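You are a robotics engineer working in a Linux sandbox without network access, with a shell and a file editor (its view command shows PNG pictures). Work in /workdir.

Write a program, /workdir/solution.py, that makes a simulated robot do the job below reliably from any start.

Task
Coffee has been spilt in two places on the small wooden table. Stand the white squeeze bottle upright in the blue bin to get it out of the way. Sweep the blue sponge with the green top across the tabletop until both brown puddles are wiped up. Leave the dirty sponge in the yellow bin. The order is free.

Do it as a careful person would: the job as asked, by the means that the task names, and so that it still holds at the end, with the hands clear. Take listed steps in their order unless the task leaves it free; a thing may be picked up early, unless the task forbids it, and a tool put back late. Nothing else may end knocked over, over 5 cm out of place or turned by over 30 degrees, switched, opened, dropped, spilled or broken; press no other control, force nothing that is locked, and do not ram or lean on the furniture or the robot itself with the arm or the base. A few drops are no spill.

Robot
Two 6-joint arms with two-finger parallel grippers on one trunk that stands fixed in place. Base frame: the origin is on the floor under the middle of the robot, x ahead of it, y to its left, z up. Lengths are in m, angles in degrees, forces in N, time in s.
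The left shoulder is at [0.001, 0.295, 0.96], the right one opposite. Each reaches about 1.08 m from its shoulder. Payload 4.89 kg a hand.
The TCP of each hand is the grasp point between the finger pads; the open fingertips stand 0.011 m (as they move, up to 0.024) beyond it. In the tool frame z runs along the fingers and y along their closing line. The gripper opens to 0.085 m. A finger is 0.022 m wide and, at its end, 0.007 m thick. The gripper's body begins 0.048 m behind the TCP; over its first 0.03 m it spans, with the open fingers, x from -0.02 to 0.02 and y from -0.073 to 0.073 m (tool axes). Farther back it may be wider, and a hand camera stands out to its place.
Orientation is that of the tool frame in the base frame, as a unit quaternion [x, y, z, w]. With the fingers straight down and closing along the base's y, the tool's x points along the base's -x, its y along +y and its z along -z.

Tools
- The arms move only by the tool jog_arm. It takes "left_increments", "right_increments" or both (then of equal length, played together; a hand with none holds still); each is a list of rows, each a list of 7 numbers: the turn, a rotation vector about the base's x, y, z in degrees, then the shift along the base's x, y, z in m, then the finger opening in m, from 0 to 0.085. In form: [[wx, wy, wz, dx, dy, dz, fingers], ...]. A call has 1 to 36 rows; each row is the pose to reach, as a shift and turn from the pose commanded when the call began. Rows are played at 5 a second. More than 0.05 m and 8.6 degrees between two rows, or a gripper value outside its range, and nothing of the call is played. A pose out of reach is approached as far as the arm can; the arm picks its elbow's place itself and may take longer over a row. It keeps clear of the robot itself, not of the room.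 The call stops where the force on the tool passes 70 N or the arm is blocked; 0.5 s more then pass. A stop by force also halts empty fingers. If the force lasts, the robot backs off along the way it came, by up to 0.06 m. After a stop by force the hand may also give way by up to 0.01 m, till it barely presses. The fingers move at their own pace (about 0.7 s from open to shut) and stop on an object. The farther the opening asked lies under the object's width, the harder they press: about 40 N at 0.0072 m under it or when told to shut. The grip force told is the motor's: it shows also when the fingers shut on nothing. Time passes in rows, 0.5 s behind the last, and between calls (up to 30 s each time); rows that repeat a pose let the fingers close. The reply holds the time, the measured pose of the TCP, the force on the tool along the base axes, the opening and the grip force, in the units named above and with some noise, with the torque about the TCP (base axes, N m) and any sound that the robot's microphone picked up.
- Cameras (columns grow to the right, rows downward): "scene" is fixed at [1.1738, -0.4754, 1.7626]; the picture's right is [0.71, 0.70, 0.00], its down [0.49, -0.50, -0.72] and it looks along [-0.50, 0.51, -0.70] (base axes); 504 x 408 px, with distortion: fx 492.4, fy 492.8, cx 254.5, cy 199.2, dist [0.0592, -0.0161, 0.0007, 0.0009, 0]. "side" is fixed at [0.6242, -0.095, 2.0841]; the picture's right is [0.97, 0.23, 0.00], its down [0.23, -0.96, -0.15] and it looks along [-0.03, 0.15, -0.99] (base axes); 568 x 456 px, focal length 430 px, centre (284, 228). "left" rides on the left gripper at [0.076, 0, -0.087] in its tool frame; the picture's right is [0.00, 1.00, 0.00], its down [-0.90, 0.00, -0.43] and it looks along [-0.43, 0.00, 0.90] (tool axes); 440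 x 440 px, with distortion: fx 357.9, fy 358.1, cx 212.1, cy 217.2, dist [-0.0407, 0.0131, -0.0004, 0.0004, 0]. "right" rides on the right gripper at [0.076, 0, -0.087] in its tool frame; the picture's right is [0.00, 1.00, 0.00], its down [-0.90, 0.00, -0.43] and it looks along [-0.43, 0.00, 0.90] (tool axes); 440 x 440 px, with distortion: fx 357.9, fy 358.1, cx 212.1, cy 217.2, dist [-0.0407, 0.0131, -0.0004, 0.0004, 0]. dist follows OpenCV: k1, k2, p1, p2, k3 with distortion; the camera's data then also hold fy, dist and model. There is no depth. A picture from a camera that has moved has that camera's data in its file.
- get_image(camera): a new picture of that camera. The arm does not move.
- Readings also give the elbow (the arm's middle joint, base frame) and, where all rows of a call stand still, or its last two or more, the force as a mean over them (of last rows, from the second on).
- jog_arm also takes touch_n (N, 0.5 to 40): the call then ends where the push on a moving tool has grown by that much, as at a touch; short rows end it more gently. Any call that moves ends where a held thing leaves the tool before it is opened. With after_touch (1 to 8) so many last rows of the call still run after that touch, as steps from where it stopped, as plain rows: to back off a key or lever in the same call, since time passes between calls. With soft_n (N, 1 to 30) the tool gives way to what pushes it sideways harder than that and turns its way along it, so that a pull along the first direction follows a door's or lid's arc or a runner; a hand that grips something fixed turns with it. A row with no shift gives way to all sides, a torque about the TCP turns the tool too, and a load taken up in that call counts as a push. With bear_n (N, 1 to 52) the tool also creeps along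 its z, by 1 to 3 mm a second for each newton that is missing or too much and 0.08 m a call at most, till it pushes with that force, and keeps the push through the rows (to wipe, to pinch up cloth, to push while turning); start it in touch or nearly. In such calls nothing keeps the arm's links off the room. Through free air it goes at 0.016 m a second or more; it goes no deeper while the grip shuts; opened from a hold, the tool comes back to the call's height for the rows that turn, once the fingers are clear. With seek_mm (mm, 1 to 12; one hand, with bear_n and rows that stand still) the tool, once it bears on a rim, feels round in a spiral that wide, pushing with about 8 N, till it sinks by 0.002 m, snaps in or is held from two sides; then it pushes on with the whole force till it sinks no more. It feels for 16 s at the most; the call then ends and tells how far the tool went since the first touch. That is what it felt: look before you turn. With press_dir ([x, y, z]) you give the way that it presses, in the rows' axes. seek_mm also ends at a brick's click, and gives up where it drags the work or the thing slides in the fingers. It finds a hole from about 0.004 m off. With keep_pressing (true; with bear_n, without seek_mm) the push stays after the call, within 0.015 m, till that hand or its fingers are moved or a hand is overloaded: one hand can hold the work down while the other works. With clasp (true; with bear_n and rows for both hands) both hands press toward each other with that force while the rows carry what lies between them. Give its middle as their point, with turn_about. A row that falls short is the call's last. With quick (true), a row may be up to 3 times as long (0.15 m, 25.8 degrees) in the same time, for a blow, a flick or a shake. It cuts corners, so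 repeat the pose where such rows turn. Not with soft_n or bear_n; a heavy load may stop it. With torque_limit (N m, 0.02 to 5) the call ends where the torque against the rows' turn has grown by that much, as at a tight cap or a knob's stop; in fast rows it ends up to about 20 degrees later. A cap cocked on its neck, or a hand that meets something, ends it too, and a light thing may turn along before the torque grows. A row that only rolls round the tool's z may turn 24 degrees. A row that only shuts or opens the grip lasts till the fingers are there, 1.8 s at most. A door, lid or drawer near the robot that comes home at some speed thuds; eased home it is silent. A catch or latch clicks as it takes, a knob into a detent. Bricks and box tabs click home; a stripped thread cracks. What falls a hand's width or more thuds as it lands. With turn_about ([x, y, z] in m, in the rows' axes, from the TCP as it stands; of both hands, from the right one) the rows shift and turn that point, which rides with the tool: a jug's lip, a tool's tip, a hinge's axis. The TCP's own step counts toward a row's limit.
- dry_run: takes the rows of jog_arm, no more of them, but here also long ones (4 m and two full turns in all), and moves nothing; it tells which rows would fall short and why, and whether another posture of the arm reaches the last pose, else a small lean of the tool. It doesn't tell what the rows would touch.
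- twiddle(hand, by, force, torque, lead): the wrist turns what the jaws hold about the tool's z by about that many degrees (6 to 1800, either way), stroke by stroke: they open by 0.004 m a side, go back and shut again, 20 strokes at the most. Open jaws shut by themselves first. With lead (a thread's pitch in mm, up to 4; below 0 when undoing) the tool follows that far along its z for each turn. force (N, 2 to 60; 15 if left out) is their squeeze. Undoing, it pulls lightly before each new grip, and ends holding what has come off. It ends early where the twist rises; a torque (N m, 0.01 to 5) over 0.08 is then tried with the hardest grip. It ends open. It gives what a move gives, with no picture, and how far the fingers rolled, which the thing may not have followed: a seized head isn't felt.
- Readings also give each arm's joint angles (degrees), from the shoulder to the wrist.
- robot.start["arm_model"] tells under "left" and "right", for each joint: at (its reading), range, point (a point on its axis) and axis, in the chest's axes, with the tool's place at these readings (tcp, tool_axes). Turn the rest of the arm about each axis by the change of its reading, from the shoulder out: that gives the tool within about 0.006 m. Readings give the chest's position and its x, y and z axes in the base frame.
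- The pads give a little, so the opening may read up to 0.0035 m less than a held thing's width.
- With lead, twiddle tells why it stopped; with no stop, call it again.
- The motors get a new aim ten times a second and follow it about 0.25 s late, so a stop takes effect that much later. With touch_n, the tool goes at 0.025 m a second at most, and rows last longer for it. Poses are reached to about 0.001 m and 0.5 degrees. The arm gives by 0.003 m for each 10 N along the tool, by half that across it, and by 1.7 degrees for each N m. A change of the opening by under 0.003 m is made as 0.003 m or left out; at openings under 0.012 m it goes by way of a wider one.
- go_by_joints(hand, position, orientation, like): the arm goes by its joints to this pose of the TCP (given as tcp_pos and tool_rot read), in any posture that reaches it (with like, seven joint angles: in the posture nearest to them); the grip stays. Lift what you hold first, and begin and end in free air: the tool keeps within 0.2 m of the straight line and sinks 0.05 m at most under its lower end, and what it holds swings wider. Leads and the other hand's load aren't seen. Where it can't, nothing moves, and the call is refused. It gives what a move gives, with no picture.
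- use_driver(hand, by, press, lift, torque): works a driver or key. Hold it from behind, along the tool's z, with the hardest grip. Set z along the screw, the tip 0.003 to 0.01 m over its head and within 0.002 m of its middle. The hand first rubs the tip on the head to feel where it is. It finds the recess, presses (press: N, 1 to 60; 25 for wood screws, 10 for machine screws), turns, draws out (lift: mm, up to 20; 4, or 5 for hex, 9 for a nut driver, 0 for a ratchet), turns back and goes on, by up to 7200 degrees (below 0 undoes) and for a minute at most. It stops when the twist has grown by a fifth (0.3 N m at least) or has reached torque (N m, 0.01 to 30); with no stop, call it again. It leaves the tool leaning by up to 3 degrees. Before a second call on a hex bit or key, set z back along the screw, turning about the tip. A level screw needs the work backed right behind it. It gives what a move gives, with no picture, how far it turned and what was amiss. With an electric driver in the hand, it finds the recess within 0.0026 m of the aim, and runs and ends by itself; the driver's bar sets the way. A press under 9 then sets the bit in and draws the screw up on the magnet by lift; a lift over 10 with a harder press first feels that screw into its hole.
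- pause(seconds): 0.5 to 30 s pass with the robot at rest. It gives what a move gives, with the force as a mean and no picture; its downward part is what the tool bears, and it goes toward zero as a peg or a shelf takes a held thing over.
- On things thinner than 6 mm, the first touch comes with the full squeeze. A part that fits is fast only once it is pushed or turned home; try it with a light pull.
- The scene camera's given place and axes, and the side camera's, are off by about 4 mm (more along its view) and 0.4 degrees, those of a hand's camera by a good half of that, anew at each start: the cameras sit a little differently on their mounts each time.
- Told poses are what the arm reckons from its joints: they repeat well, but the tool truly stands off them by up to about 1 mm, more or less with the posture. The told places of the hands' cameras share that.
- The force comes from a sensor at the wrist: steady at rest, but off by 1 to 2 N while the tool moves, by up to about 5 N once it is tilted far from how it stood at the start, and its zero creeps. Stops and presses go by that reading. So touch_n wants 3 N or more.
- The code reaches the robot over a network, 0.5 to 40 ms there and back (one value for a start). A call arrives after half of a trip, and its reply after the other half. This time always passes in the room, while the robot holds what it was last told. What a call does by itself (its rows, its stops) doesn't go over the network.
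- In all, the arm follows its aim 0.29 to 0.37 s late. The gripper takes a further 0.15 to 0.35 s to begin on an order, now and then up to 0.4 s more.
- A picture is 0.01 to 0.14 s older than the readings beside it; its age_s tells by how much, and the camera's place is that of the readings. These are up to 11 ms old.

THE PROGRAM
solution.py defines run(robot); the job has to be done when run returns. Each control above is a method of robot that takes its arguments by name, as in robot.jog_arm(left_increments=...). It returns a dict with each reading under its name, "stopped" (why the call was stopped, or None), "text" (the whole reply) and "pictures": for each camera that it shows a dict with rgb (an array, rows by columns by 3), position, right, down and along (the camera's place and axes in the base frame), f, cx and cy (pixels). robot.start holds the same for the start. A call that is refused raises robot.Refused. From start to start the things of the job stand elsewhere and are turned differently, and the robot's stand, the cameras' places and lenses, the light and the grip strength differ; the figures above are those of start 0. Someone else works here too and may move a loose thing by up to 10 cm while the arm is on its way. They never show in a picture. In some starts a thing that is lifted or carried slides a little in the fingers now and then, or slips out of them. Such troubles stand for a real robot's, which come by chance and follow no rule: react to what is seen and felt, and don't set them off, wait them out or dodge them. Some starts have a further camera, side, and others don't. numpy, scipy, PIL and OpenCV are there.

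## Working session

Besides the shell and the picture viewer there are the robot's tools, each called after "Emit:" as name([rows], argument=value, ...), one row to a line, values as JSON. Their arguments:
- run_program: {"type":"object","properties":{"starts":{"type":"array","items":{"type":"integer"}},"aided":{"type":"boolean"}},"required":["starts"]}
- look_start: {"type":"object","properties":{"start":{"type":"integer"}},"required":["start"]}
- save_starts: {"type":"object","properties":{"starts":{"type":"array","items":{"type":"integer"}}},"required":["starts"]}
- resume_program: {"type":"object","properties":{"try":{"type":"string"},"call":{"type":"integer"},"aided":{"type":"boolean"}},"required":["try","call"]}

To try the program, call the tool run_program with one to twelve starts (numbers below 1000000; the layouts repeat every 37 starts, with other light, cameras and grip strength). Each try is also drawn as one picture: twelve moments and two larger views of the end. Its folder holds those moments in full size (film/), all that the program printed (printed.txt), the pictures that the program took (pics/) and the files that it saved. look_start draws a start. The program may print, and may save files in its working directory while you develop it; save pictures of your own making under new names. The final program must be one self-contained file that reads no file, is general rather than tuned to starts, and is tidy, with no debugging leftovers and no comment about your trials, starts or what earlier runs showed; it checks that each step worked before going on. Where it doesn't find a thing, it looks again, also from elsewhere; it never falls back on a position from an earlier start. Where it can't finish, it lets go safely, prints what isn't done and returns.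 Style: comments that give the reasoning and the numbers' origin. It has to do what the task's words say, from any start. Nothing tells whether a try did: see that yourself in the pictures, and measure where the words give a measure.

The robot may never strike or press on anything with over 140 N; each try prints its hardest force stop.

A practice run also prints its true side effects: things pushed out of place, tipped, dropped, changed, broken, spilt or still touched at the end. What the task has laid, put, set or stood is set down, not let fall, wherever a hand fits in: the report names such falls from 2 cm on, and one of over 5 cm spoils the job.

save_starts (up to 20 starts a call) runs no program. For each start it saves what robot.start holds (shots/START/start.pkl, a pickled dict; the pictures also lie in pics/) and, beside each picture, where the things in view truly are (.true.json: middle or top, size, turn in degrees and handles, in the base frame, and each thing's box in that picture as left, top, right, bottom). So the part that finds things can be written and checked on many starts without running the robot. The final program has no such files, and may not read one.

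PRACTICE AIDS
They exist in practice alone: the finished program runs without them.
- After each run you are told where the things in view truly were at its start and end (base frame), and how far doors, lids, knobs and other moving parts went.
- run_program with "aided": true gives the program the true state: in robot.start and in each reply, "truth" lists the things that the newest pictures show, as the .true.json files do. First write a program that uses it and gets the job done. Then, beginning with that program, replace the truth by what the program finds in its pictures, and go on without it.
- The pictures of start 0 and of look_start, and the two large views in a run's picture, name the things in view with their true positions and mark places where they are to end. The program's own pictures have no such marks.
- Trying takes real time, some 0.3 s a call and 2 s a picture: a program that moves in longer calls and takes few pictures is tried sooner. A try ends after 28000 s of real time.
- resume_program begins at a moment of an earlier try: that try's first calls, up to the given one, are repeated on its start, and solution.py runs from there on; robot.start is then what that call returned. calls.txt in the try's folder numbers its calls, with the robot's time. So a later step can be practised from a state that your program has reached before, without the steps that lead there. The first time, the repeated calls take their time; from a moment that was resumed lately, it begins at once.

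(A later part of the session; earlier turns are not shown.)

```bash
cd /workdir/dev; ls; wc -l a_head.py b_geom.py c_view.py d_world.py e_hand.py f_job.py z_log.py mock.py; cat build.sh; cat a_head.py; cat b_geom.py
```

```text
a_head.py
b_geom.py
build.sh
c_view.py
colors.py
core0.py
d_world.py
e1.py
e2.py
e3.py
e4.py
e5.py
e6.py
e_hand.py
ends.py
f_job.py
lib.py
m0.png
m1.png
m1.txt
m2.png
m2.txt
m3.png
mock.py
mont.py
ov.py
sheet.py
sol_013.py
study1.py
t_8.py
t_fit.py
t_ov.py
t_pole.py
t_self.py
t_sl.py
t_vis.py
t_w.py
t_x1.py
tabs.npy
truth.py
v.png
vis0.py
x1.py
x2.py
x3.py
z_log.py
   42 a_head.py
  375 b_geom.py
  137 c_view.py
  142 d_world.py
  364 e_hand.py
  434 f_job.py
   50 z_log.py
   67 mock.py
 1611 total
cd /workdir/dev && cat a_head.py b_geom.py c_view.py d_world.py e_hand.py f_job.py $1 > ../solution.py
"""Stand the bottle in the blue bin, wipe up both puddles, leave the sponge in the yellow bin.

Things are found by fitting their known shapes to colour evidence in the pictures.  Every move is
checked beforehand against the arm's reach and a solid model of hand, arm and things, because the
bins stand at the edge of the reach and are hardly wider than the hand.

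Units are m, N and degrees.  A hand pose is (x, y, z, heading, lean, roll): heading is where the
camera side of the upright hand faces, lean tips the fingers toward the heading (camera on top)
or, if negative, away from it (camera below), and roll turns the hand about the heading.
"""
import re
from typing import NamedTuple

import cv2
import numpy as np
from scipy import ndimage
from scipy.sparse.csgraph import dijkstra
from scipy.spatial import cKDTree
from scipy.spatial.transform import Rotation

# Sizes of the furniture and the things, measured in rectified close-ups.
TABLE_Z = 0.9
TABLE_SIZE = np.array([0.8, 0.56])
BLUE_SIZE = np.array([0.17, 0.12, 0.11])
YELLOW_SIZE = np.array([0.16, 0.14, 0.09])
BIN_WALL = 0.0045                  # walls and floor
BIN_LIP = 0.003                    # the rim and the ribs stand out by this much
SPONGE_SIZE = np.array([0.094, 0.064, 0.032])
# (height, radius) along the bottle: body, shoulder, cap, nozzle.
BOTTLE_PROFILE = [(0.0, 0.031), (0.004, 0.034), (0.118, 0.034), (0.143, 0.016), (0.164, 0.016),
                  (0.164, 0.0055), (0.2, 0.002)]
BOTTLE_RADIUS = 0.034
BOTTLE_SHOULDER = 0.145            # the pads feel the body's full width up to about here

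OPEN = 0.085
UP = np.array([0.0, 0.0, 1.0])
HANDS = ("left", "right")


class Trouble(Exception):
    """A step did not work out; the caller looks again and decides what is next."""


# ------------------------------------------------------------------------------------ geometry

def unit(v):
    return v / np.maximum(np.linalg.norm(v, axis=-1, keepdims=True), 1e-12)


def wrap(angle, period=360.0):
    return (angle + period / 2) % period - period / 2


def level(azimuth):
    """Level unit vector(s) at this azimuth."""
    a = np.radians(azimuth)
    return np.stack([np.cos(a), np.sin(a), np.zeros_like(a)], -1)


def azimuth_of(v):
    return np.degrees(np.arctan2(v[..., 1], v[..., 0]))


def grid(*axes):
    """All combinations of the axes' values, one per row."""
    return np.stack(np.meshgrid(*axes, indexing="ij"), -1).reshape(-1, len(axes)).astype(float)


def tool_axes(pose):
    """Rotation matrices of hand poses; their columns are the tool's x, y and z."""
    pose = np.asarray(pose, float)
    ahead = level(pose[..., 3])
    lean, roll = np.radians(pose[..., 4:5]), np.radians(pose[..., 5:6])
    up = UP * np.cos(roll) + np.cross(ahead, UP) * np.sin(roll)
    x = ahead * np.cos(lean) + up * np.sin(lean)
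    z = ahead * np.sin(lean) - up * np.cos(lean)
    return np.stack([x, np.cross(z, x), z], -1)


def pose_of(position, axes, near):
    """The pose with these tool axes whose angles lie nearest to those of the pose `near`."""
    pose = np.concatenate([position, near[3:]]).astype(float)
    for _ in range(6):                             # Newton steps on the three angles
        now = tool_axes(pose)
        miss = Rotation.from_matrix(axes @ now.T).as_rotvec(degrees=True)
        turns = np.stack([UP, now[:, 1], level(pose[3])], 1)
        pose[3:] += np.linalg.lstsq(turns, miss, rcond=1e-2)[0]
    return pose


def shifted(pose, shift):
    """Pose(s) moved by a vector, not turned."""
    shift = np.asarray(shift, float)
    return pose + np.concatenate([shift, np.zeros_like(shift)], -1)


def effort(a, b):
    """How far apart two poses are, in m; 400 degrees of turning count as much as a metre."""
    return np.linalg.norm((b - a) * [1, 1, 1, 0.0025, 0.0025, 0.0025], axis=-1)


def sample(path, step=0.006, turn=2.5):
    """Poses along straight legs between the path's poses, without the first one."""
    legs = []
    for a, b in zip(path[:-1], path[1:]):
        n = max(np.linalg.norm((b - a)[:3]) / step, np.abs((b - a)[3:]).sum() / turn, 1)
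        legs.append(np.linspace(a, b, int(np.ceil(n - 1e-6)) + 1)[1:])
    return np.concatenate(legs)


def box_skin(low, high, gap=0.009):
    """Points on a box's surface; the gap is under a bin wall's thickness plus two margins."""
    points = grid(*[np.linspace(a, b, int(np.ceil((b - a) / gap)) + 1) for a, b in zip(low, high)])
    return points[(np.isclose(points, low) | np.isclose(points, high)).any(1)]


def balls(points, radius=0.0):
    return np.column_stack([points, np.broadcast_to(radius, len(points))])


def corner_distance(*excess):
    """Signed distance from a solid, given how far a point lies beyond each of its face pairs."""
    outside = np.sqrt(sum(np.maximum(e, 0) ** 2 for e in excess))
    return outside + np.minimum(np.maximum.reduce(excess), 0)


def fingertip(opening):
    """How far the tips stand beyond the TCP: the linkage swings them forward as it shuts."""
    return np.interp(opening, [0, 0.036, 0.05, 0.062, 0.075, OPEN],
                     [0.0245, 0.023, 0.021, 0.0186, 0.0148, 0.011])


def hand_balls(opening):
    """The hand as rows (x, y, z, radius) in the tool frame, after pictures from the other hand."""
    tip, half = fingertip(opening), opening / 2
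    knuckle = np.array([0, half + 0.031, tip - 0.046])
    top = np.array([0, 0.068, np.interp(opening, [0, 0.055, OPEN], [-0.066, -0.079, -0.089])])
    root = np.array([0, half + 0.011, tip - 0.042])
    finger = [box_skin([-0.011, half, tip - 0.038], [0.011, half + 0.007, tip], 0.011),
              box_skin([-0.008, half + 0.007, tip - 0.038], [0.008, half + 0.013, tip - 0.007],
                       0.016)]
    for a, b, width in ((root, knuckle, 0.014), (knuckle, top, 0.014),
                        (top, np.array([0, 0.035, -0.1]), 0.014),
                        (root, np.array([0, 0.02, -0.07]), 0.02)):
        line = np.linspace(a, b, int(np.linalg.norm(b - a) / 0.009) + 2)
        finger += [line + [x, 0, 0] for x in np.linspace(-width, width, 4)]
    finger = np.concatenate(finger)
    rigid = [box_skin([-0.02, -0.02, -0.1], [0.02, 0.02, -0.048], 0.013),        # palm
             box_skin([-0.056, -0.016, -0.122], [-0.034, 0.016, -0.082], 0.011)]  # box at the back
    ring = 0.038 * level(np.arange(0, 360, 20.0))
    rigid += [ring - [0, 0, depth] for depth in (0.099, 0.112)]
    camera = [[0.081, y, -0.098, 0.019] for y in (-0.006, 0.006)] + [[0.053, 0, -0.113, 0.012]]
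    flange = [[0, 0, -depth, 0.04] for depth in np.arange(0.13, 0.22, 0.02)]
    return np.concatenate([balls(np.concatenate([finger, finger * [1, -1, 1]] + rigid)),
                           camera, flange])


UPPER_ARM_BALLS = 11               # the first two tubes in Arm.solve


class Arm:
    """Closed-form kinematics, with the link lengths taken from the robot's own model."""

    def __init__(self, start, hand):
        model = start["arm_model"][hand]
        point, axis = np.array(model["point"]), np.array(model["axis"])
        self.side = 1.0 if hand == "left" else -1.0    # the arms mirror each other
        self.base = point[0] + start["chest position"]
        self.upper = np.linalg.norm(np.cross(point[3] - point[1], axis[1]))
        self.fore = np.linalg.norm(np.cross(point[4] - point[3], axis[1]))
        self.inset = abs((point[1] - point[0]) @ axis[1])
        self.offset = abs((point[6] - point[0]) @ axis[1])
        self.wrist = abs((point[6] - point[4]) @ axis[5])
        self.tool = abs((model["tcp"] - point[5]) @ axis[6])
        self.low, self.high = (np.array(model["range"])[[0, 1, 3, 4, 5, 6]] + [3, -3]).T
        self.low[1] = -42                          # farther back, the elbow can meet the mast
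        self.low[2], self.low[4] = 10, 20          # near straight, elbow or wrist would have to race
        self.high[4] = 142                         # beyond, the hand can meet its own forearm

    def solve(self, poses):
        """Joint angles (elbow up, wrist ahead, as at the start) and the links as balls."""
        axes = tool_axes(poses)
        x, z = axes[..., 0], axes[..., 2]
        centre = poses[:, :3] - self.tool * z - self.base
        radius = np.maximum(np.hypot(centre[:, 0], centre[:, 1]), self.offset)
        pan = azimuth_of(centre) + self.side * np.degrees(np.arcsin(self.offset / radius))
        out, across = level(pan), level(pan + 90)
        link = unit(np.cross(z, across))
        end = centre - self.wrist * link
        reach, height = (end * out).sum(1), end[:, 2]
        bend = np.arccos(np.clip((reach ** 2 + height ** 2 - self.upper ** 2 - self.fore ** 2)
                                 / (2 * self.upper * self.fore), -1, 1))
        lift = np.arctan2(reach, height) - np.arctan2(self.fore * np.sin(bend),
                                                      self.upper + self.fore * np.cos(bend))
        pitch = lift + bend + np.arctan2(link[:, 2], (link * out).sum(1))
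        yaw = np.pi / 2 + self.side * np.arcsin(np.clip((z * across).sum(1), -1, 1))
        spin = self.side * np.arctan2((np.cross(link, x) * z).sum(1), -(link * x).sum(1))
        joints = np.column_stack([-self.side * pan, np.degrees([lift, bend, pitch, yaw, spin]).T])

        inward = -self.side * across
        elbow = self.upper * (out * np.sin(lift)[:, None] + UP * np.cos(lift)[:, None])
        # The links meet things sooner than their looks suggest: the forearm's end touches 67 mm
        # from its axis and the upper arm at 83 mm.  The radii add 7 mm for the model's error.
        tubes = [(self.inset * inward, elbow + self.inset * inward, 0.09, 8),
                 (elbow + 0.1 * inward, elbow, 0.074, 3),
                 (elbow, end - self.offset * inward, 0.074, 11),
                 (end - (self.offset + 0.02) * inward, end, 0.058, 6),
                 (end - 0.025 * link, centre, 0.058, 5),
                 (centre - 0.025 * z, centre + 0.02 * z, 0.058, 2)]
        points = np.concatenate([np.linspace(a, b, n, axis=1) for a, b, _, n in tubes], 1)
        radii = np.concatenate([[r] * n for _, _, r, n in tubes])
        return joints, points + self.base, radii

    def within(self, joints):
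        return ((joints >= self.low) & (joints <= self.high)).all(1)

    def reaches(self, poses):
        return self.within(self.solve(poses)[0])

    def unwound(self, poses):
        """The same poses, with headings counted the way the wrist has to turn to get there."""
        poses = np.array(poses, float)
        joints = self.solve(poses)[0]
        natural = 180 + self.side * (joints[:, 5] - joints[:, 0])
        poses[:, 3] = natural + wrap(poses[:, 3] - natural)
        return poses


def slab(size, heights, chamfer=0.0):
    """Corners of an upright box, with its four upright edges cut off by the chamfer."""
    signs = grid([-1, 1], [-1, 1])
    plan = [sign * (size[:2] / 2 - cut) for sign in signs for cut in np.eye(2) * chamfer]
    return np.array([[x, y, z] for x, y in np.unique(plan, axis=0) for z in heights])


def rings(profile):
    """Points round the z axis at each (height, radius)."""
    return np.concatenate([r * level(np.arange(0, 360, 15.0)) + z * UP for z, r in profile])


def thing_axes(places):
    return Rotation.from_euler("ZY", places[..., 3:], degrees=True).as_matrix()


class Thing:
    """A solid at a place (x, y, z, yaw, pitch); `outline` lists the corners of its convex parts."""

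    def __init__(self, place):
        self.place = np.array(place, float)
        self.at = self.place[:3]
        self.yaw, self.pitch = self.place[3:]
        self.axes = thing_axes(self.place)

    def local(self, points):
        """Coordinates in the thing's own frame, as three arrays."""
        inner = (points.reshape(-1, 3) - self.at).astype(np.float32)
        return (self.axes.T.astype(np.float32) @ inner.T).reshape((3,) + points.shape[:-1])

    def world(self, points):
        return self.at + np.asarray(points) @ self.axes.T

    def foot(self):
        return np.array([*self.at[:2], TABLE_Z])

    def corners(self):
        return self.world(np.concatenate(self.outline))

    def room(self, points):
        """How far points lie inside the table's edge or a bin's walls, seen from above."""
        x, y, _ = self.local(points)
        return np.minimum(self.inner[0] - np.abs(x), self.inner[1] - np.abs(y))

    @staticmethod
    def rest_height(pitch):
        return TABLE_Z


class Table(Thing):
    """Placed by the middle of its top."""
    outline = [slab(TABLE_SIZE, [0, -0.02])]
    inner = TABLE_SIZE / 2
    stances = grid(np.arange(0, 180, 15), [0])         # the yaws and pitches to search through

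    def distance(self, points):
        x, y, z = self.local(points)
        length, width = self.inner.tolist()
        return corner_distance(np.abs(x) - length, np.abs(y) - width, z)


class Bin(Thing):
    """Placed by the middle of its foot, x along its length."""
    stances = Table.stances

    def distance(self, points):
        x, y, z = self.local(points)
        length, width, height = self.size.tolist()
        x, y = np.abs(x) - length / 2, np.abs(y) - width / 2
        hollow = np.minimum(-np.maximum(x, y) - BIN_WALL, z - BIN_WALL)
        block = corner_distance(x - BIN_LIP, y - BIN_LIP, z - height)
        return np.where(hollow > 0, np.hypot(hollow, np.maximum(z - height, 0)), block)

    def lift_for(self, points, radii, margin):
        """How far each set of balls has to rise to keep a margin from the rim and the floor."""
        room, reach = self.room(points), radii + margin
        over_wall = (room < reach) & (room > -BIN_WALL - BIN_LIP - reach)
        ground = TABLE_Z + np.where(over_wall, self.size[2], BIN_WALL)
        return (ground + reach - points[..., 2]).max(-1)


class BlueBin(Bin):
    size = BLUE_SIZE
    outline = [slab(size, [0, size[2]]), slab(size + 2 * BIN_LIP, size[2] - np.array([0, 0.01]))]
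    inner = size[:2] / 2 - BIN_WALL


class YellowBin(Bin):
    size = YELLOW_SIZE
    outline = [slab(size, [0, size[2]]), slab(size + 2 * BIN_LIP, size[2] - np.array([0, 0.01]))]
    inner = size[:2] / 2 - BIN_WALL


class Sponge(Thing):
    """Placed by its middle, x along its length."""
    outline = [slab(SPONGE_SIZE, SPONGE_SIZE[2] * np.array([-0.5, 0.5]), 0.005)]
    stances = Table.stances

    def distance(self, points):
        return corner_distance(*[np.abs(c) - s / 2
                                 for c, s in zip(self.local(points), SPONGE_SIZE.tolist())])

    def skin(self):
        return balls(self.world(box_skin(-SPONGE_SIZE / 2, SPONGE_SIZE / 2, 0.011)))

    def grasps(self, grip):
        """Hand poses that take it across its width, from either end."""
        return grip.poses(self.foot(), self.yaw + np.array([0, 180]))

    @staticmethod
    def rest_height(pitch):
        return TABLE_Z + SPONGE_SIZE[2] / 2


class Bottle(Thing):
    """Placed by the middle of its foot, z toward the nozzle; a pitch of 90 is lying."""
    outline = [rings(BOTTLE_PROFILE[a:b]) for a, b in ((0, 4), (3, 5), (5, 7))]
    stances = np.vstack([[0, 0], grid(np.arange(0, 360, 20), [40, 90])])

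    def distance(self, points):
        x, y, z = self.local(points)
        r = np.hypot(x, y)
        return np.minimum.reduce([corner_distance(r - radius, z - top, -z) for radius, top in
                                  ((BOTTLE_RADIUS, BOTTLE_SHOULDER), (0.016, 0.164), (0.005, 0.2))])

    def skin(self):
        foot = rings([(0, BOTTLE_RADIUS), (0, 0.022), (0, 0.01), (0.012, BOTTLE_RADIUS)])
        heights = np.arange(BOTTLE_RADIUS, 0.2, 0.01)
        core = balls(self.world(np.outer(heights, UP)), np.interp(heights, *zip(*BOTTLE_PROFILE)))
        return np.concatenate([balls(self.world(foot)), core])

    def upright(self):
        return abs(self.pitch) < 10

    def grasps(self, grip):
        """Hand poses all round it; if it lies or leans, the two that are tilted along with it."""
        if self.upright():
            return grip.poses(self.foot(), np.arange(0, 360, 10.0))
        poses = grip.poses(np.zeros(3), np.array([0.0, 180]))
        turns = [[self.yaw, -self.pitch, 0], [self.yaw, self.pitch, 0]]
        return np.column_stack([self.world(poses[:, :3]), poses[:, 3:] + turns])

    @staticmethod
    def rest_height(pitch):
        return TABLE_Z + BOTTLE_RADIUS * np.abs(np.sin(np.radians(pitch)))


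KINDS = {"table": Table, "blue": BlueBin, "yellow": YellowBin, "bottle": Bottle, "sponge": Sponge}


def in_hand(skin, pose):
    """A thing's balls in the frame of the hand that grips it at this pose."""
    return balls((skin[:, :3] - pose[:3]) @ tool_axes(pose), skin[:, 3])


def carried(part, poses):
    """World points of balls that are fixed to the hand, for each pose."""
    return poses[:, None, :3] + part[:, :3] @ tool_axes(poses).transpose(0, 2, 1)


class Grip(NamedTuple):
    """How a thing is taken: the hand's lean, and the TCP's place from the middle of its foot."""
    lean: float
    height: float
    back: float
    opening: float

    def poses(self, feet, headings):
        """Hand poses for each pair of a foot's place and a heading."""
        at = feet + self.height * UP - self.back * level(headings)
        return np.column_stack([at, headings, 0 * headings + self.lean, 0 * headings])

    def load(self, name):
        """The thing as balls in the frame of the hand that holds it."""
        pose = self.poses(TABLE_Z * UP, np.zeros(1))[0]
        kind = KINDS[name]
        return in_hand(kind([0, 0, kind.rest_height(0), 0, 0]).skin(), pose)

    def body(self, name):
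        """Hand and load together; the bottle keeps the fingers at its own width."""
        width = 2 * BOTTLE_RADIUS if name == "bottle" else self.opening
        return np.concatenate([hand_balls(width), self.load(name)])

    def settled(self, name):
        """Once shut: the fingers swing forward as they squeeze, and push the sponge 11 mm along."""
        push = 0.011 if name == "sponge" else 0
        lean = np.radians(self.lean)
        return self._replace(height=self.height + push * np.cos(lean),
                             back=self.back + push * np.sin(lean))
```

```bash
cd /workdir/dev; cat c_view.py
```

```text
# ------------------------------------------------------------------------------------- pictures

def chroma(rgb):
    """Log ratios red/green and green/blue: they hardly change with brightness or shade."""
    logs = np.log(rgb + 6)                             # the 6 tames the grain in dark pixels
    return logs[..., :2] - logs[..., 1:]


def colour_cast(picture):
    """A camera's tint, read off the grey floor, which is the least yellow of the bright areas."""
    rgb = cv2.blur(picture["rgb"].astype(np.float32), (3, 3))
    tints = chroma(rgb)[(rgb.min(2) > 80) & (rgb.max(2) < 250)]
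    tints = tints[(np.abs(tints) < 0.17).all(1)]
    return np.median(tints, 0) if len(tints) > 5000 else np.zeros(2)


class View:
    """One undistorted picture, with its pixels sorted by colour."""

    def __init__(self, picture, cast):
        self.position = np.array(picture["position"])
        self.axes = np.array([picture[k] for k in ("right", "down", "along")])
        self.focal = np.array([picture["f"], picture.get("fy", picture["f"])])
        self.centre = np.array([picture["cx"], picture["cy"]])
        lens = np.vstack([np.column_stack([np.diag(self.focal), self.centre]), [0, 0, 1]])
        rgb = cv2.undistort(picture["rgb"], lens, np.array(picture.get("dist", [0.0] * 5)))
        rgb = cv2.GaussianBlur(rgb.astype(np.float32), (0, 0), 0.7)
        self.shape = rgb.shape[:2]
        # Typical (red, yellow): white (0, 0), wood (0.1, 0.38), coffee (0.7, 0.9), yellow bin
        # (0.2, 2), blue bin (-0.2, -1.2), sponge (-0.6, 0.4) on top and (-0.25, -0.27) below.
        # The limits lie between these.  Overexposed wood pales, so there a trace of yellow counts.
        red, yellow = np.moveaxis(chroma(rgb) - cast, -1, 0)
        warm = yellow > np.interp(rgb[..., 1], [225, 250], [0.2, 0.07])
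        lit = rgb.max(2) > 30
        self.blue = lit & (yellow < -0.5)
        self.yellow = lit & (yellow > 0.68) & (red < 0.4) & (yellow > 0.45 + 1.2 * red)
        self.green = lit & (red < -0.15) & ~self.blue & ~self.yellow
        self.brown = lit & warm & (red > 0.235) & (yellow < 0.45 + 1.2 * red)
        self.wood = warm & (rgb.max(2) > 60) & (red > -0.05) & (yellow < 0.58) & ~self.brown
        self.white = ~warm & (rgb.min(2) > 70) & (yellow > -0.15) & (np.abs(red) < 0.15)
        self.bluish = yellow < 0.1
        self.backdrop = self.wood | self.brown | self.blue | self.yellow   # never a thing in hand
        self.ground = None

    def project(self, points):
        """Pixel places and depths of points."""
        inner = (points - self.position) @ self.axes.T
        depth = inner[..., 2]
        rays = inner[..., :2] / np.maximum(depth, 0.005)[..., None]
        return rays * self.focal + self.centre, depth

    def room(self, table):
        """How far inside the table's edge each pixel's ray meets the plane of its top."""
        if self.ground is None:
            pixels = grid(np.arange(self.shape[0]), np.arange(self.shape[1]))[:, ::-1]
            rays = balls((pixels - self.centre) / self.focal, 1.0) @ self.axes
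            length = (self.position[2] - TABLE_Z) / np.maximum(-rays[:, 2:], 1e-3)
            self.ground = (self.position + rays * length).reshape(self.shape + (3,))
        return table.room(self.ground)

    def rule_out(self, mask):
        self.white &= ~mask
        self.green &= ~(mask & self.bluish)

    def area(self, thing):
        """How many pixels a thing would cover if the picture had no edge."""
        pixels = self.project(thing.corners())[0].astype(np.float32)
        return cv2.contourArea(cv2.convexHull(pixels)) + 1

    def discs(self, spheres):
        """The pixels that these balls cover."""
        mask = np.zeros(self.shape, np.uint8)
        pixels, depth = self.project(spheres[:, :3])
        for pixel, z, radius in zip(pixels.astype(int).tolist(), depth, spheres[:, 3]):
            if z > radius + 0.015:
                cv2.circle(mask, pixel, int(self.focal[0] * radius / z) + 1, 1, -1)
        return mask > 0

    def silhouettes(self, kind, places):
        """For each place of a thing: the window of the picture that it touches, and its mask."""
        axes = thing_axes(places).transpose(0, 2, 1)
        parts = [self.project(places[:, None, :3] + part @ axes)[0].clip(-3000, 3000)
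                 for part in kind.outline]
        every = np.concatenate(parts, 1)
        lows = every.min(1).clip(0, self.shape[::-1]).astype(int)
        highs = (every.max(1) + 2).clip(0, self.shape[::-1]).astype(int)
        parts = [(16 * (part - lows[:, None])).astype(np.int32) for part in parts]
        for i, ((left, top), (right, bottom)) in enumerate(zip(lows.tolist(), highs.tolist())):
            mask = np.zeros((bottom - top, right - left), np.uint8)
            for part in parts if mask.size else []:
                cv2.fillConvexPoly(mask, cv2.convexHull(part[i]), 1, shift=4)
            yield np.s_[top:bottom, left:right], mask

    def covered(self, thing):
        """The pixels that a thing covers."""
        whole = np.zeros(self.shape, bool)
        window, mask = next(self.silhouettes(type(thing), thing.place[None]))
        whole[window] = mask
        return whole

    def total(self, image, kind, places):
        """The sum of an image over the thing's silhouette, for each place."""
        return np.array([np.vdot(image[window], mask) if mask.size else 0.0
                         for window, mask in self.silhouettes(kind, places)])


def climb(score, kind, place, step):
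    """Pattern search over x, y and yaw (and pitch, unless upright), down to 0.4 mm."""
    tilted = [-1, 0, 1] if place[4] else [0]
    turns = [0] if kind is Bottle and not place[4] else [-1, 0, 1]
    moves = grid([-1, 0, 1], [-1, 0, 1], [0], turns, tilted)
    moves = moves[np.argsort(np.abs(moves).sum(1))][:19]       # staying put comes first
    degrees = 150 if kind is Table else 600                    # per m: moves the far corners alike
    while step > 0.0004:
        places = place + moves * step * [1, 1, 1, degrees, degrees]
        places[:, 2] += kind.rest_height(places[:, 4]) - kind.rest_height(place[4])
        scores = score(places)
        best = scores.argmax()
        place, step = places[best], step if best else step / 2
    return scores[best], place


def search(score, kind, spots):
    """The best place of a thing whose middle stands near one of the spots."""
    def standing(middles, stances):
        places = np.array([[*m[:2], 0, *s] for m in middles for s in stances])
        places[:, :3] -= thing_axes(places) @ np.concatenate(kind.outline).mean(0)
        places[:, 2] = kind.rest_height(places[:, 4])
        return places

    rough = score(standing(spots, kind.stances[:1]))
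    places = standing(spots[np.argsort(-rough)[:12]], kind.stances)
    seeds = np.vstack([places[np.argsort(-score(places))[:3]],
                       standing(spots[[rough.argmax()]], kind.stances[:1])])
    return max((climb(score, kind, seed, 0.014) for seed in seeds), key=lambda fit: fit[0])[1]
```

```bash
cd /workdir/dev; cat d_world.py
```

```text
# ---------------------------------------------------------------------------------------- world

CELL = 0.0025                      # pitch of the coffee map: two to three pixels of a close look
CLOSE = 0.5                        # only the hands' cameras come this near to the table


class World:
    """What the cameras have shown of the table, the things on it and the coffee."""

    def __init__(self, robot):
        self.robot = robot
        self.hands = [Hand(self, name) for name in HANDS]
        self.hands[0].other, self.hands[1].other = self.hands[::-1]
        pictures = robot.start["pictures"]
        self.casts = {camera: colour_cast(picture) for camera, picture in pictures.items()}
        self.things, self.bias = {}, {}
        self.take_in(pictures)

    def look(self, *hands):
        """Take pictures with the fixed cameras and those of the given hands, and take them in."""
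        cameras = [c for c in self.casts if c not in HANDS] + [hand.name for hand in hands]
        if self.stale or not self.views.keys() >= set(cameras):
            self.take_in({c: self.robot.get_image(camera=c)["pictures"][c] for c in cameras})
        for hand in hands:
            hand.check_seat(self.views[hand.name])

    def take_in(self, pictures):
        self.views = {c: View(picture, self.casts[c]) for c, picture in pictures.items()}
        self.stale, self.seen = False, set()
        # The robot is grey with light blue caps: it could pass for the bottle or the sponge.
        robot = np.concatenate([hand.shadow() for hand in self.hands])
        for view in self.views.values():
            view.rule_out(view.discs(robot))
        if "table" not in self.things:
            self.locate("table", grid(np.arange(0.3, 1.1, 0.08), np.arange(-0.64, 0.65, 0.08)))
            if "table" not in self.things:
                return
            self.lay_out_map()
        held = [hand.load for hand in self.hands]
        for name in ("blue", "yellow", "bottle", "sponge"):
            if name not in held:
                self.locate(name, self.cells[::12, ::12].reshape(-1, 3))
        for view in self.views.values():
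            self.map_coffee(view)

    def evidence(self, view, name):
        """Per pixel: 1 for the thing's colour, -1 for its backdrop, 0 for what may hide it."""
        if name == "table":
            signs = 1.0 * (view.wood | view.brown) - view.white
        elif name == "bottle":                 # as white as the floor, so its backdrop has to tell
            backdrop = view.room(self.things["table"]) > 0.012
            if "blue" in self.things:
                backdrop |= ndimage.binary_erosion(view.covered(self.things["blue"]), iterations=3)
            signs = 1.0 * (view.white & backdrop) - view.wood
        else:
            floor = view.white & (view.room(self.things["table"]) < 0)
            if "bottle" in self.things:
                floor &= ~view.covered(self.things["bottle"])
            colour = {"blue": view.blue, "yellow": view.yellow, "sponge": view.green}[name]
            signs = 1.0 * colour - (view.wood | floor)
        # The blur centres an outline that is a pixel too large or too small.
        return cv2.GaussianBlur(signs.astype(np.float32), (0, 0), 1.2)

    def locate(self, name, spots):
        """Fit a thing to the newest views; forget it if it is plainly gone and nowhere else."""
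        kind, known = KINDS[name], self.things.get(name)
        signs = {camera: self.evidence(view, name) for camera, view in self.views.items()}

        def total(camera, image, places):
            return self.views[camera].total(image, kind, places + self.bias.get((camera, name), 0))

        def score(places):
            # Seen from one side, a bottle that lies along the line of sight looks like a standing
            # one, so it has to fit clearly better.
            return (sum(total(camera, image, places) for camera, image in signs.items())
                    * np.where(places[:, 4] == 0, 1, 0.85))

        def count(place, sign):
            """Per camera, the pixels in the outline that speak for (1) or against (-1) a place."""
            return np.array([total(camera, 1.0 * (sign * image > 0.4), place[None])[0]
                             for camera, image in signs.items()])

        def share(place, sign=1):
            return count(place, sign) / [view.area(kind(place)) for view in self.views.values()]

        def fits(place, least=0.2):
            return share(place).max() > least and count(place, 1).sum() > 3 * count(place, -1).sum()

        place = climb(score, kind, known.place, 0.004)[1] if known else None
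        bare = share(known.place, -1).max() if known else 1
        if not known or not fits(place, 0.7):
            found = search(score, kind, spots)
            # What is merely hidden has not moved, unless most of it shows somewhere else.
            if not known or (fits(found, 0.2 if bare > 0.2 else 0.6)
                             and score(found[None]) > 1.1 * score(place[None])):
                place = found
        if not fits(place):
            if known and bare > 0.5:
                del self.things[name]
            return
        self.seen.add(name)
        shares = dict(zip(self.views, share(place)))
        close = any(shares[camera] > 0.55 and np.linalg.norm(view.position - place[:3]) < CLOSE
                    for camera, view in self.views.items())
        if known and not close and score(known.place[None]) > 0.88 * score(place[None]):
            return                                     # unmoved: keep what a better view gave
        self.things[name] = kind(place)
        if close or not known:
            # A fixed camera is up to 15 mm off, but always by the same amount.  Noted here, that
            # lets it follow the thing later, when the hand is full.
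            for camera, view in self.views.items():
                if camera not in HANDS and shares[camera] > 0.6:
                    image = signs[camera]
                    own = climb(lambda places: view.total(image, kind, places), kind, place, 0.004)
                    self.bias[camera, name] = (own[1] - place) * [1, 1, 0, 1, 0]

    def lay_out_map(self):
        axes = [np.arange(-half, half, CELL) for half in Table.inner]
        self.cells = self.things["table"].world(grid(*axes, [0])).reshape(*map(len, axes), 3)
        self.coffee = np.zeros(self.cells.shape[:2], bool)
        self.seen_from = np.full(self.cells.shape[:2], np.inf)

    def map_coffee(self, view):
        """Each cell of the table top keeps the verdict of the nearest view that showed it."""
        hidden = view.yellow.copy()                    # its shaded edges can look brown
        for name, thing in self.things.items():
            if name != "table":
                hidden |= view.covered(thing)
        bare = (view.wood | view.brown) & ~ndimage.binary_dilation(hidden, iterations=3)
        pixels = view.project(self.cells)[0].astype(np.float32)
        verdicts = bare * (1 + view.brown).astype(np.uint8)        # 0 unseen, 1 dry, 2 coffee
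        verdict = cv2.remap(verdicts, pixels, None, cv2.INTER_NEAREST)
        distance = np.linalg.norm(self.cells - view.position, axis=-1)
        better = (verdict > 0) & (distance < self.seen_from)
        self.coffee[better], self.seen_from[better] = verdict[better] == 2, distance[better]

    def uncovered(self):
        """The cells that no thing stands on."""
        return np.all([thing.distance(self.cells) > 0.004
                       for name, thing in self.things.items() if name != "table"], axis=0)
```

```bash
cd /workdir/dev; cat e_hand.py
```

```text
# ----------------------------------------------------------------------------------------- hand

MAST = balls(np.outer(np.arange(0.8, 1.7, 0.05), UP) - [0.08, 0, 0], 0.04)    # between the arms
BULK = np.array([[0, 0, -0.05, 0.085], [0.08, 0, -0.098, 0.03], [0, 0, -0.15, 0.05]])  # the hand
FREE = 0.015                       # the gap kept in fast moves, which cut corners a little
TIGHT = 0.004                      # the gap kept in slow ones: twice the error of a close look
CARRY = 0.03                       # from this low, a thing that slips just settles on the table
HIGH = TABLE_Z + 0.3               # a TCP above this is 10 cm clear of the tallest thing
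STANDOFF = 0.12                    # from here the hand's camera has all of a thing in view


class Hand:
    """One arm with its gripper and camera.  While one hand works, the other one is parked."""

    def __init__(self, world, name):
        start = world.robot.start
        self.world, self.name, self.arm = world, name, Arm(start, name)
        self.pose = np.array([0, 0, 0, 180.0, 0, 0])
        self.read(start)
        self.set_state(OPEN)
        picture, axes = start["pictures"][name], tool_axes(self.pose)
        self.eye = (picture["position"] - self.pose[:3]) @ axes
        self.eye_axes = np.array([picture[k] for k in ("right", "down", "along")]) @ axes
        self.field = 0.92 * picture["cx"] / picture["f"]       # tangent of half the view angle
        self.parking = np.array([0.36, 0.47 * self.arm.side, 1.28, 180, 0, 0])
        self.column = balls(self.arm.base - np.outer([0, 0.06, 0.12, 0.18], UP), 0.075)
        self.parked_bulk = self.bulk(self.parking)
        self.dice = np.random.default_rng(0)
        self.barred = []                               # poses that the real arm did not get to

    def read(self, reply):
        self.reading = {key[len(self.name) + 1:]: value for key, value in reply.items()
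                        if key.startswith(self.name + "_")}
        axes = Rotation.from_quat(self.reading["tool_rot"]).as_matrix()
        self.pose = pose_of(self.reading["tcp_pos"], axes, self.pose)

    def set_state(self, opening, load=None, grip=None):
        self.opening, self.load, self.grip = opening, load, grip
        self.body = grip.body(load) if load else hand_balls(opening)
        self.seat, self.slid = None, False

    # -- the solid model

    def bulk(self, pose):
        """The whole arm in a few large balls."""
        _, links, radii = self.arm.solve(pose[None])
        return np.concatenate([balls(links[0], radii), self.column,
                               balls(carried(BULK, pose[None])[0], BULK[:, 3])])

    def shadow(self):
        """Balls that cover arm, hand and load in a picture, with 6 mm for a camera's error."""
        arm = np.delete(self.bulk(self.pose), np.s_[-len(BULK):], 0)
        hand = balls(carried(self.body, self.pose[None])[0], self.body[:, 3])
        return np.concatenate([arm, hand]) + [0, 0, 0, 0.006]

    def gaps(self, poses, body=None, skip=()):
        """Per pose, the least gap from arm, hand or load to anything else; -1 if out of reach."""
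        body = self.body if body is None else body
        joints, links, radii = self.arm.solve(poses)
        gaps = np.where(self.arm.within(joints), 0.05, -1.0)
        live = np.flatnonzero(gaps > 0)
        for pose in self.barred:
            gaps = np.minimum(gaps, effort(poses, pose) - 0.04)
        # The robot itself: forearm and hand against the mast, the arm's own foot and the other
        # arm, and the hand against its own upper arm.  Its own guard would bend the path.
        hand = carried(BULK, poses[live])
        outer = np.concatenate([links[live, UPPER_ARM_BALLS:], hand], 1)
        outer_radii = np.concatenate([radii[UPPER_ARM_BALLS:], BULK[:, 3]])
        fixed = np.concatenate([MAST, self.column, self.other.parked_bulk])
        for a, a_radii, b, b_radii in (
                (outer, outer_radii, fixed[None, :, :3], fixed[:, 3]),
                (hand, BULK[:, 3], links[live, :UPPER_ARM_BALLS], radii[:UPPER_ARM_BALLS])):
            squares = ((a ** 2).sum(2)[:, :, None] + (b ** 2).sum(2)[:, None]
                       - 2 * a @ b.transpose(0, 2, 1))
            apart = np.sqrt(np.abs(squares)) - a_radii[:, None] - b_radii
            gaps[live] = np.minimum(gaps[live], apart.min((1, 2), initial=1) - 0.01)
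        points = np.concatenate([carried(body, poses[live]), links[live]], 1)
        radii = np.concatenate([body[:, 3], radii])
        for name, thing in self.world.things.items():
            if name not in skip:
                near = (thing.distance(points[:, ::5]) - radii[::5]).min(1, initial=1) < 0.08
                gap = (thing.distance(points[near]) - radii).min(1, initial=1)
                gaps[live[near]] = np.minimum(gaps[live[near]], gap)
        return gaps

    def leg_gaps(self, starts, ends, body=None, skip=(), steps=16):
        """The least gap along each of several short, straight legs."""
        gaps = np.minimum(self.gaps(starts, body, skip), self.gaps(ends, body, skip))
        live = gaps > 0
        between = np.linspace(starts[live], ends[live], steps + 1, axis=1)[:, 1:-1]
        inner = self.gaps(between.reshape(-1, 6), body, skip).reshape(-1, steps - 1)
        gaps[live] = np.minimum(gaps[live], inner.min(1))
        return gaps

    # -- moving

    def rows(self, poses):
        """Poses as the argument of jog_arm or dry_run."""
        turns = Rotation.from_matrix(tool_axes(poses) @ tool_axes(self.pose).T)
        rows = np.column_stack([turns.as_rotvec(degrees=True), poses[:, :3] - self.pose[:3],
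                                np.full(len(poses), self.opening)])
        return {self.name + "_increments": rows.tolist()}

    def jog(self, poses, **options):
        """Play the poses as rows; returns why the robot stopped early, if it did."""
        reply = self.world.robot.jog_arm(**self.rows(poses), **options)
        self.world.stale = True
        # Of the many ways to write the angles read back, take that of the nearest row.
        axes = Rotation.from_quat(reply[self.name + "_tool_rot"]).as_matrix()
        self.pose = poses[np.abs(tool_axes(poses) - axes).sum((1, 2)).argmin()]
        self.read(reply)
        if self.load and (not self.squeezes() or "left the tool" in (reply["stopped"] or "")):
            raise Trouble(f"the {self.load} has slipped out of the {self.name} hand")
        return reply["stopped"]

    def rehearse(self, poses):
        """Ask the robot first: a row that fell short would bend the path that was checked."""
        answer = self.world.robot.dry_run(**self.rows(poses))["text"]
        short = re.search(r"fall short: row (\d+)", answer)
        if short:
            self.barred.append(poses[int(short[1]) - 1])
            raise Trouble(answer)

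    def follow(self, path, step=0.03):
        """Move along straight legs; a repeated row at each corner keeps the arm from cutting it."""
        legs = [sample([a, b], step, 7) for a, b in zip([self.pose, *path], path)]
        poses = np.concatenate([np.vstack([leg, leg[-1]]) for leg in legs])
        while len(poses):
            # A call takes 36 rows, and its rotation vectors must stay under half a turn.
            turned = np.abs(np.diff(poses[:36, 3:], axis=0)).sum(1).cumsum()
            count = 1 + np.count_nonzero(turned < 160)
            part, poses = np.vstack([self.pose, poses[:count]]), poses[count:]
            self.rehearse(part[1:])
            stopped = self.jog(part[1:])
            if stopped or effort(self.pose, part[-1]) > 0.012:
                # Something unforeseen is in the way: step back, and do not come here again.
                reached = effort(part, self.pose).argmin()
                self.barred.append(part[min(reached + 1, count)])
                self.jog(sample([self.pose, part[max(reached - 2, 0)]], 0.01))
                raise Trouble(f"the {self.name} arm was held up: {stopped or 'it fell short'}")

    def feel_to(self, goal):
        """Creep toward a pose and tell whether something was touched on the way."""
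        poses = sample([self.pose, goal], max(0.003, effort(self.pose, goal) / 30), 2)
        return bool(self.jog(poses, touch_n=3.5))      # just above the sensor's error in motion

    def set_fingers(self, opening):
        self.opening = opening
        self.jog(np.tile(self.pose, (5, 1)))           # the fingers need up to 1.4 s

    def safe_over(self, poses):
        """Whether the load, if there is one, would land on the table from these poses."""
        return self.world.things["table"].room(poses[:, :3]) > 0.04 if self.load else True

    def route(self, goal, low=False):
        """Straight legs to the goal, by a lazily checked road map over random poses.

        A low route keeps the goal's height and lean.  A load stays over the table.
        """
        ends = np.array([self.pose, goal])
        vias = ends[0] + self.dice.random((400, 1)) * (goal - ends[0])
        vias += self.dice.normal(size=(400, 6)) * self.dice.random((400, 1)) * [.2, .2, 0, 50, 0, 0]
        if low:
            vias[:, [2, 4, 5]] = goal[[2, 4, 5]]
        else:
            vias[:, 2] += self.dice.random(400) * 0.25
            vias[:, 4:] *= self.dice.random((400, 1)) ** 0.5           # upright, a wrist turns freely
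            exits = [shifted(end, length * way) for end in ends for length in (0.05, 0.12, 0.2)
                     for way in (UP, -tool_axes(end)[:, 2])]
            vias = np.vstack([exits, vias])
        nodes = np.vstack([ends, vias[(self.gaps(vias) > FREE) & self.safe_over(vias)][:70]])
        end_gaps = self.gaps(ends)

        def passable(a, b):
            poses = sample([a, b], 0.012, 3)
            # An end may lie in a tight spot; the gap then has to widen away from it.
            need = np.minimum(FREE, (end_gaps - 0.003 + 0.1 * effort(poses[:, None], ends)).min(1))
            return (self.gaps(poses) > np.maximum(need, -0.5)).all()

        costs = effort(nodes[:, None], nodes) + 0.03   # the 0.03 pays for each corner
        passed = set()
        for _ in range(250):
            lengths, after = dijkstra(costs, indices=1, return_predecessors=True)
            if np.isinf(lengths[0]):
                break
            chain = [0]
            while chain[-1] != 1:
                chain.append(after[chain[-1]])
            for a, b in zip(chain[:-1], chain[1:]):
                if (a, b) not in passed and not passable(nodes[a], nodes[b]):
                    costs[a, b] = costs[b, a] = np.inf
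                    break
                passed.add((a, b))
            else:
                return nodes[chain[1:]]
        return None

    def go(self, goal, low=False):
        """Travel to a pose, if `low` then close to the table where there is such a way.

        Near the things it goes in stages and looks in between, for they may be moved meanwhile.
        """
        if goal is not self.parking:
            self.other.park()
        if effort(self.pose, goal) < 0.002:
            return
        if self.pose[2] < HIGH:
            self.glance()
        routes = (self.route(goal, tries_low) for tries_low in [True] * 2 * low + [False] * 3)
        path = next((path for path in routes if path is not None), None)
        if path is None:
            raise Trouble(f"the {self.name} arm has no free way to its goal")
        # If the bottle slides down onto the table, a stage of 7 cm tips it too little to topple.
        stage = 0.07 if self.load == "bottle" and low else 0.25
        for a, b in zip([self.pose, *path], path):
            if min(a[2], b[2]) > HIGH:
                self.follow([b])
                continue
            for end in np.linspace(a, b, int(effort(a, b) / stage) + 2)[1:]:
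                self.watch([end])
                self.follow([end])

    def glance(self):
        """Look over the table and, if the bottle is in hand, at how it sits."""
        slid = self.slid
        self.world.look(*[self] * (self.load == "bottle"))
        if self.slid and not slid:
            raise Trouble(f"the {self.load} has slid in the fingers")

    def watch(self, path, skip=()):
        """Make sure by a glance that a path is still free."""
        self.glance()
        gaps = self.gaps(np.vstack([self.pose, sample([self.pose, *path])]), skip=skip)
        if gaps.min() < min(gaps[0] - TIGHT, 0):
            raise Trouble(f"something now stands in the {self.name} arm's way")

    def park(self):
        if effort(self.pose, self.parking) > 0.02:
            self.go(self.parking)

    def back_off(self):
        """Leave a thing by the way with most room: back along the fingers, up, or in between."""
        ways = unit(np.outer([1, 1, 0], -tool_axes(self.pose)[:, 2]) + np.outer([0, 1, 1], UP))
        goals = shifted(self.pose, np.concatenate([ways * length for length in (0.11, 0.06, 0.03)]))
        gaps = self.leg_gaps(self.pose + 0.1 * (goals - self.pose), goals)
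        best = (gaps + 0.1 * effort(self.pose, goals)).argmax()
        if gaps[best] > -1:
            self.follow([goals[best]], 0.012)

    # -- looking

    def look_at(self, targets, name=None):
        """Look at points from the free pose that shows most of them, steeply and from near by."""
        targets = targets[::len(targets) // 60 + 1]
        options = grid(np.arange(0, 360, 20), [-25, 0, 25, 45, 60], [0.27, 0.34, 0.42],
                       [-0.35, 0, 0.35], [-0.42, -0.2])        # last two: the place in the picture
        poses = np.column_stack([np.zeros((len(options), 3)), options[:, :2], 0 * options[:, 0]])
        axes = tool_axes(poses)
        sight = (axes @ (unit(balls(options[:, 3:], 1.0)) @ self.eye_axes)[..., None])[..., 0]
        poses[:, :3] = targets.mean(0) - options[:, 2:3] * sight - axes @ self.eye
        free = (self.gaps(poses) > 0.025) & self.safe_over(poses)
        if not free.any():
            raise Trouble(f"the {self.name} hand finds no place to look from")
        poses, axes, sight = self.arm.unwound(poses[free]), axes[free], sight[free]
        rays = targets - (poses[:, :3] + axes @ self.eye)[:, None]
        inner = rays @ axes @ self.eye_axes.T
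        spots = inner[..., :2] / np.maximum(inner[..., 2:], 0.01)
        shown = (np.abs(spots) < self.field).all(-1)
        own = (self.body[:, :3] - self.eye) @ self.eye_axes.T
        own = own[own[:, 2] > 0.06]                    # the fingers and the load
        shown &= cKDTree(own[:, :2] / own[:, 2:]).query(spots)[0] > 0.08
        between = targets - rays * np.arange(0.04, 0.7, 0.04)[:, None, None, None]
        for other, thing in self.world.things.items():
            if other not in ("table", name):
                shown &= thing.distance(between).min(0) > 0.004
        merit = (shown.mean(1) - 0.3 * sight[:, 2] - 0.4 * options[free, 2]
                 - 0.1 * effort(self.pose, poses))
        self.go(poses[merit.argmax()], low=bool(self.load))
        self.world.look(self)

    def check_seat(self, view):
        """A load that has slid uncovers backdrop; one that sits well uncovers 3 % at most."""
        if self.seat is not None:
            self.slid |= bool((view.backdrop & self.seat).sum() > 0.1 * self.seat.sum())

    # -- handling

    def approaches(self, name, grip):
        """Free ways to grip a thing: the standoffs, the grasp poses and how tight each way is."""
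        grasps = self.arm.unwound(self.world.things[name].grasps(grip))
        backward = -tool_axes(grasps)[..., 2]
        standoffs = np.concatenate([shifted(grasps, STANDOFF * unit(backward + steep * UP))
                                    for steep in (0, 1, 5)])
        grasps = np.tile(grasps, (3, 1))
        body = hand_balls(OPEN)
        gaps = self.leg_gaps(standoffs, grasps, body, skip=[name])
        free = ((gaps > TIGHT) & (self.gaps(grasps, body) > TIGHT)
                & self.arm.reaches(shifted(grasps, CARRY * UP)))
        straight = np.repeat([0, 0.03, 0.06], len(grasps) // 3)
        return standoffs[free], grasps[free], (straight + 30 * np.maximum(FREE - gaps, 0))[free]

    def pick(self, name, grip, toward=None):
        """Grip a thing and lift it a little; `toward` is the pose that it is to be taken to."""
        for looks in range(5):
            if name not in self.world.things:
                raise Trouble(f"the {name} is no longer where it was")
            standoffs, grasps, costs = self.approaches(name, grip)
            if not len(costs):
                raise Trouble(f"the {self.name} hand cannot get at the {name}")
            costs = costs + effort(self.pose, standoffs) * (1 if looks else 0.1)
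            best = (costs + (0 if toward is None else effort(grasps, toward))).argmin()
            # Go on only if a look from here has just confirmed the place: it may have been moved.
            if looks and effort(self.pose, standoffs[best]) < 0.012:
                break
            self.go(standoffs[best])
            self.world.look(self)
        else:
            raise Trouble(f"the {name} does not keep still")
        thing, standoff, grasp = self.world.things[name], standoffs[best], grasps[best]
        self.follow([standoff, (standoff + grasp) / 2], 0.02)
        self.world.look()
        moved = self.world.things.get(name)
        if not moved or np.linalg.norm(moved.at - thing.at) > 0.015:
            raise Trouble(f"the {name} was moved as the hand came up")
        if self.feel_to(grasp):
            raise Trouble(f"the fingers met something on their way to the {name}")
        self.set_fingers(grip.opening)
        if not self.squeezes():
            raise Trouble(f"the fingers shut without the {name}")
        self.world.things.pop(name)
        self.set_state(grip.opening, name, grip.settled(name))
        self.world.look(self)
        view = self.world.views[self.name]
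        self.seat = view.covered(thing) & ~view.backdrop
        self.follow([shifted(grasp, (self.grip.height - grip.height + CARRY) * UP)], 0.01)

    def carry_pose(self, pose):
        return np.array([*pose[:2], TABLE_Z + self.grip.height + CARRY, *pose[3:]])

    def squeezes(self):
        """Fingers that reach the opening asked for with nothing between them feel no force."""
        return self.reading["grip_force"] > 2

    def set_down(self, goal, opening=OPEN):
        """Lower the load toward a pose until it rests on something, and let go."""
        if not self.feel_to(shifted(goal, -0.006 * UP)):
            raise Trouble(f"the {self.load} found nothing to rest on")
        self.let_go(opening)

    def let_go(self, opening=OPEN):
        """Open the fingers; the load is taken to be below them until a look says otherwise."""
        if self.load:
            kind = KINDS[self.load]
            x, y, _ = carried(self.grip.load(self.load), self.pose[None])[0].mean(0)
            self.world.things[self.load] = kind([x, y, kind.rest_height(0), self.pose[3], 0])
        self.set_state(opening)
        self.set_fingers(opening)

    def still_holds(self):
        """Feel for the load again once the fingers have had time to settle."""
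        self.read(self.world.robot.pause(seconds=1))
        return self.squeezes()
```

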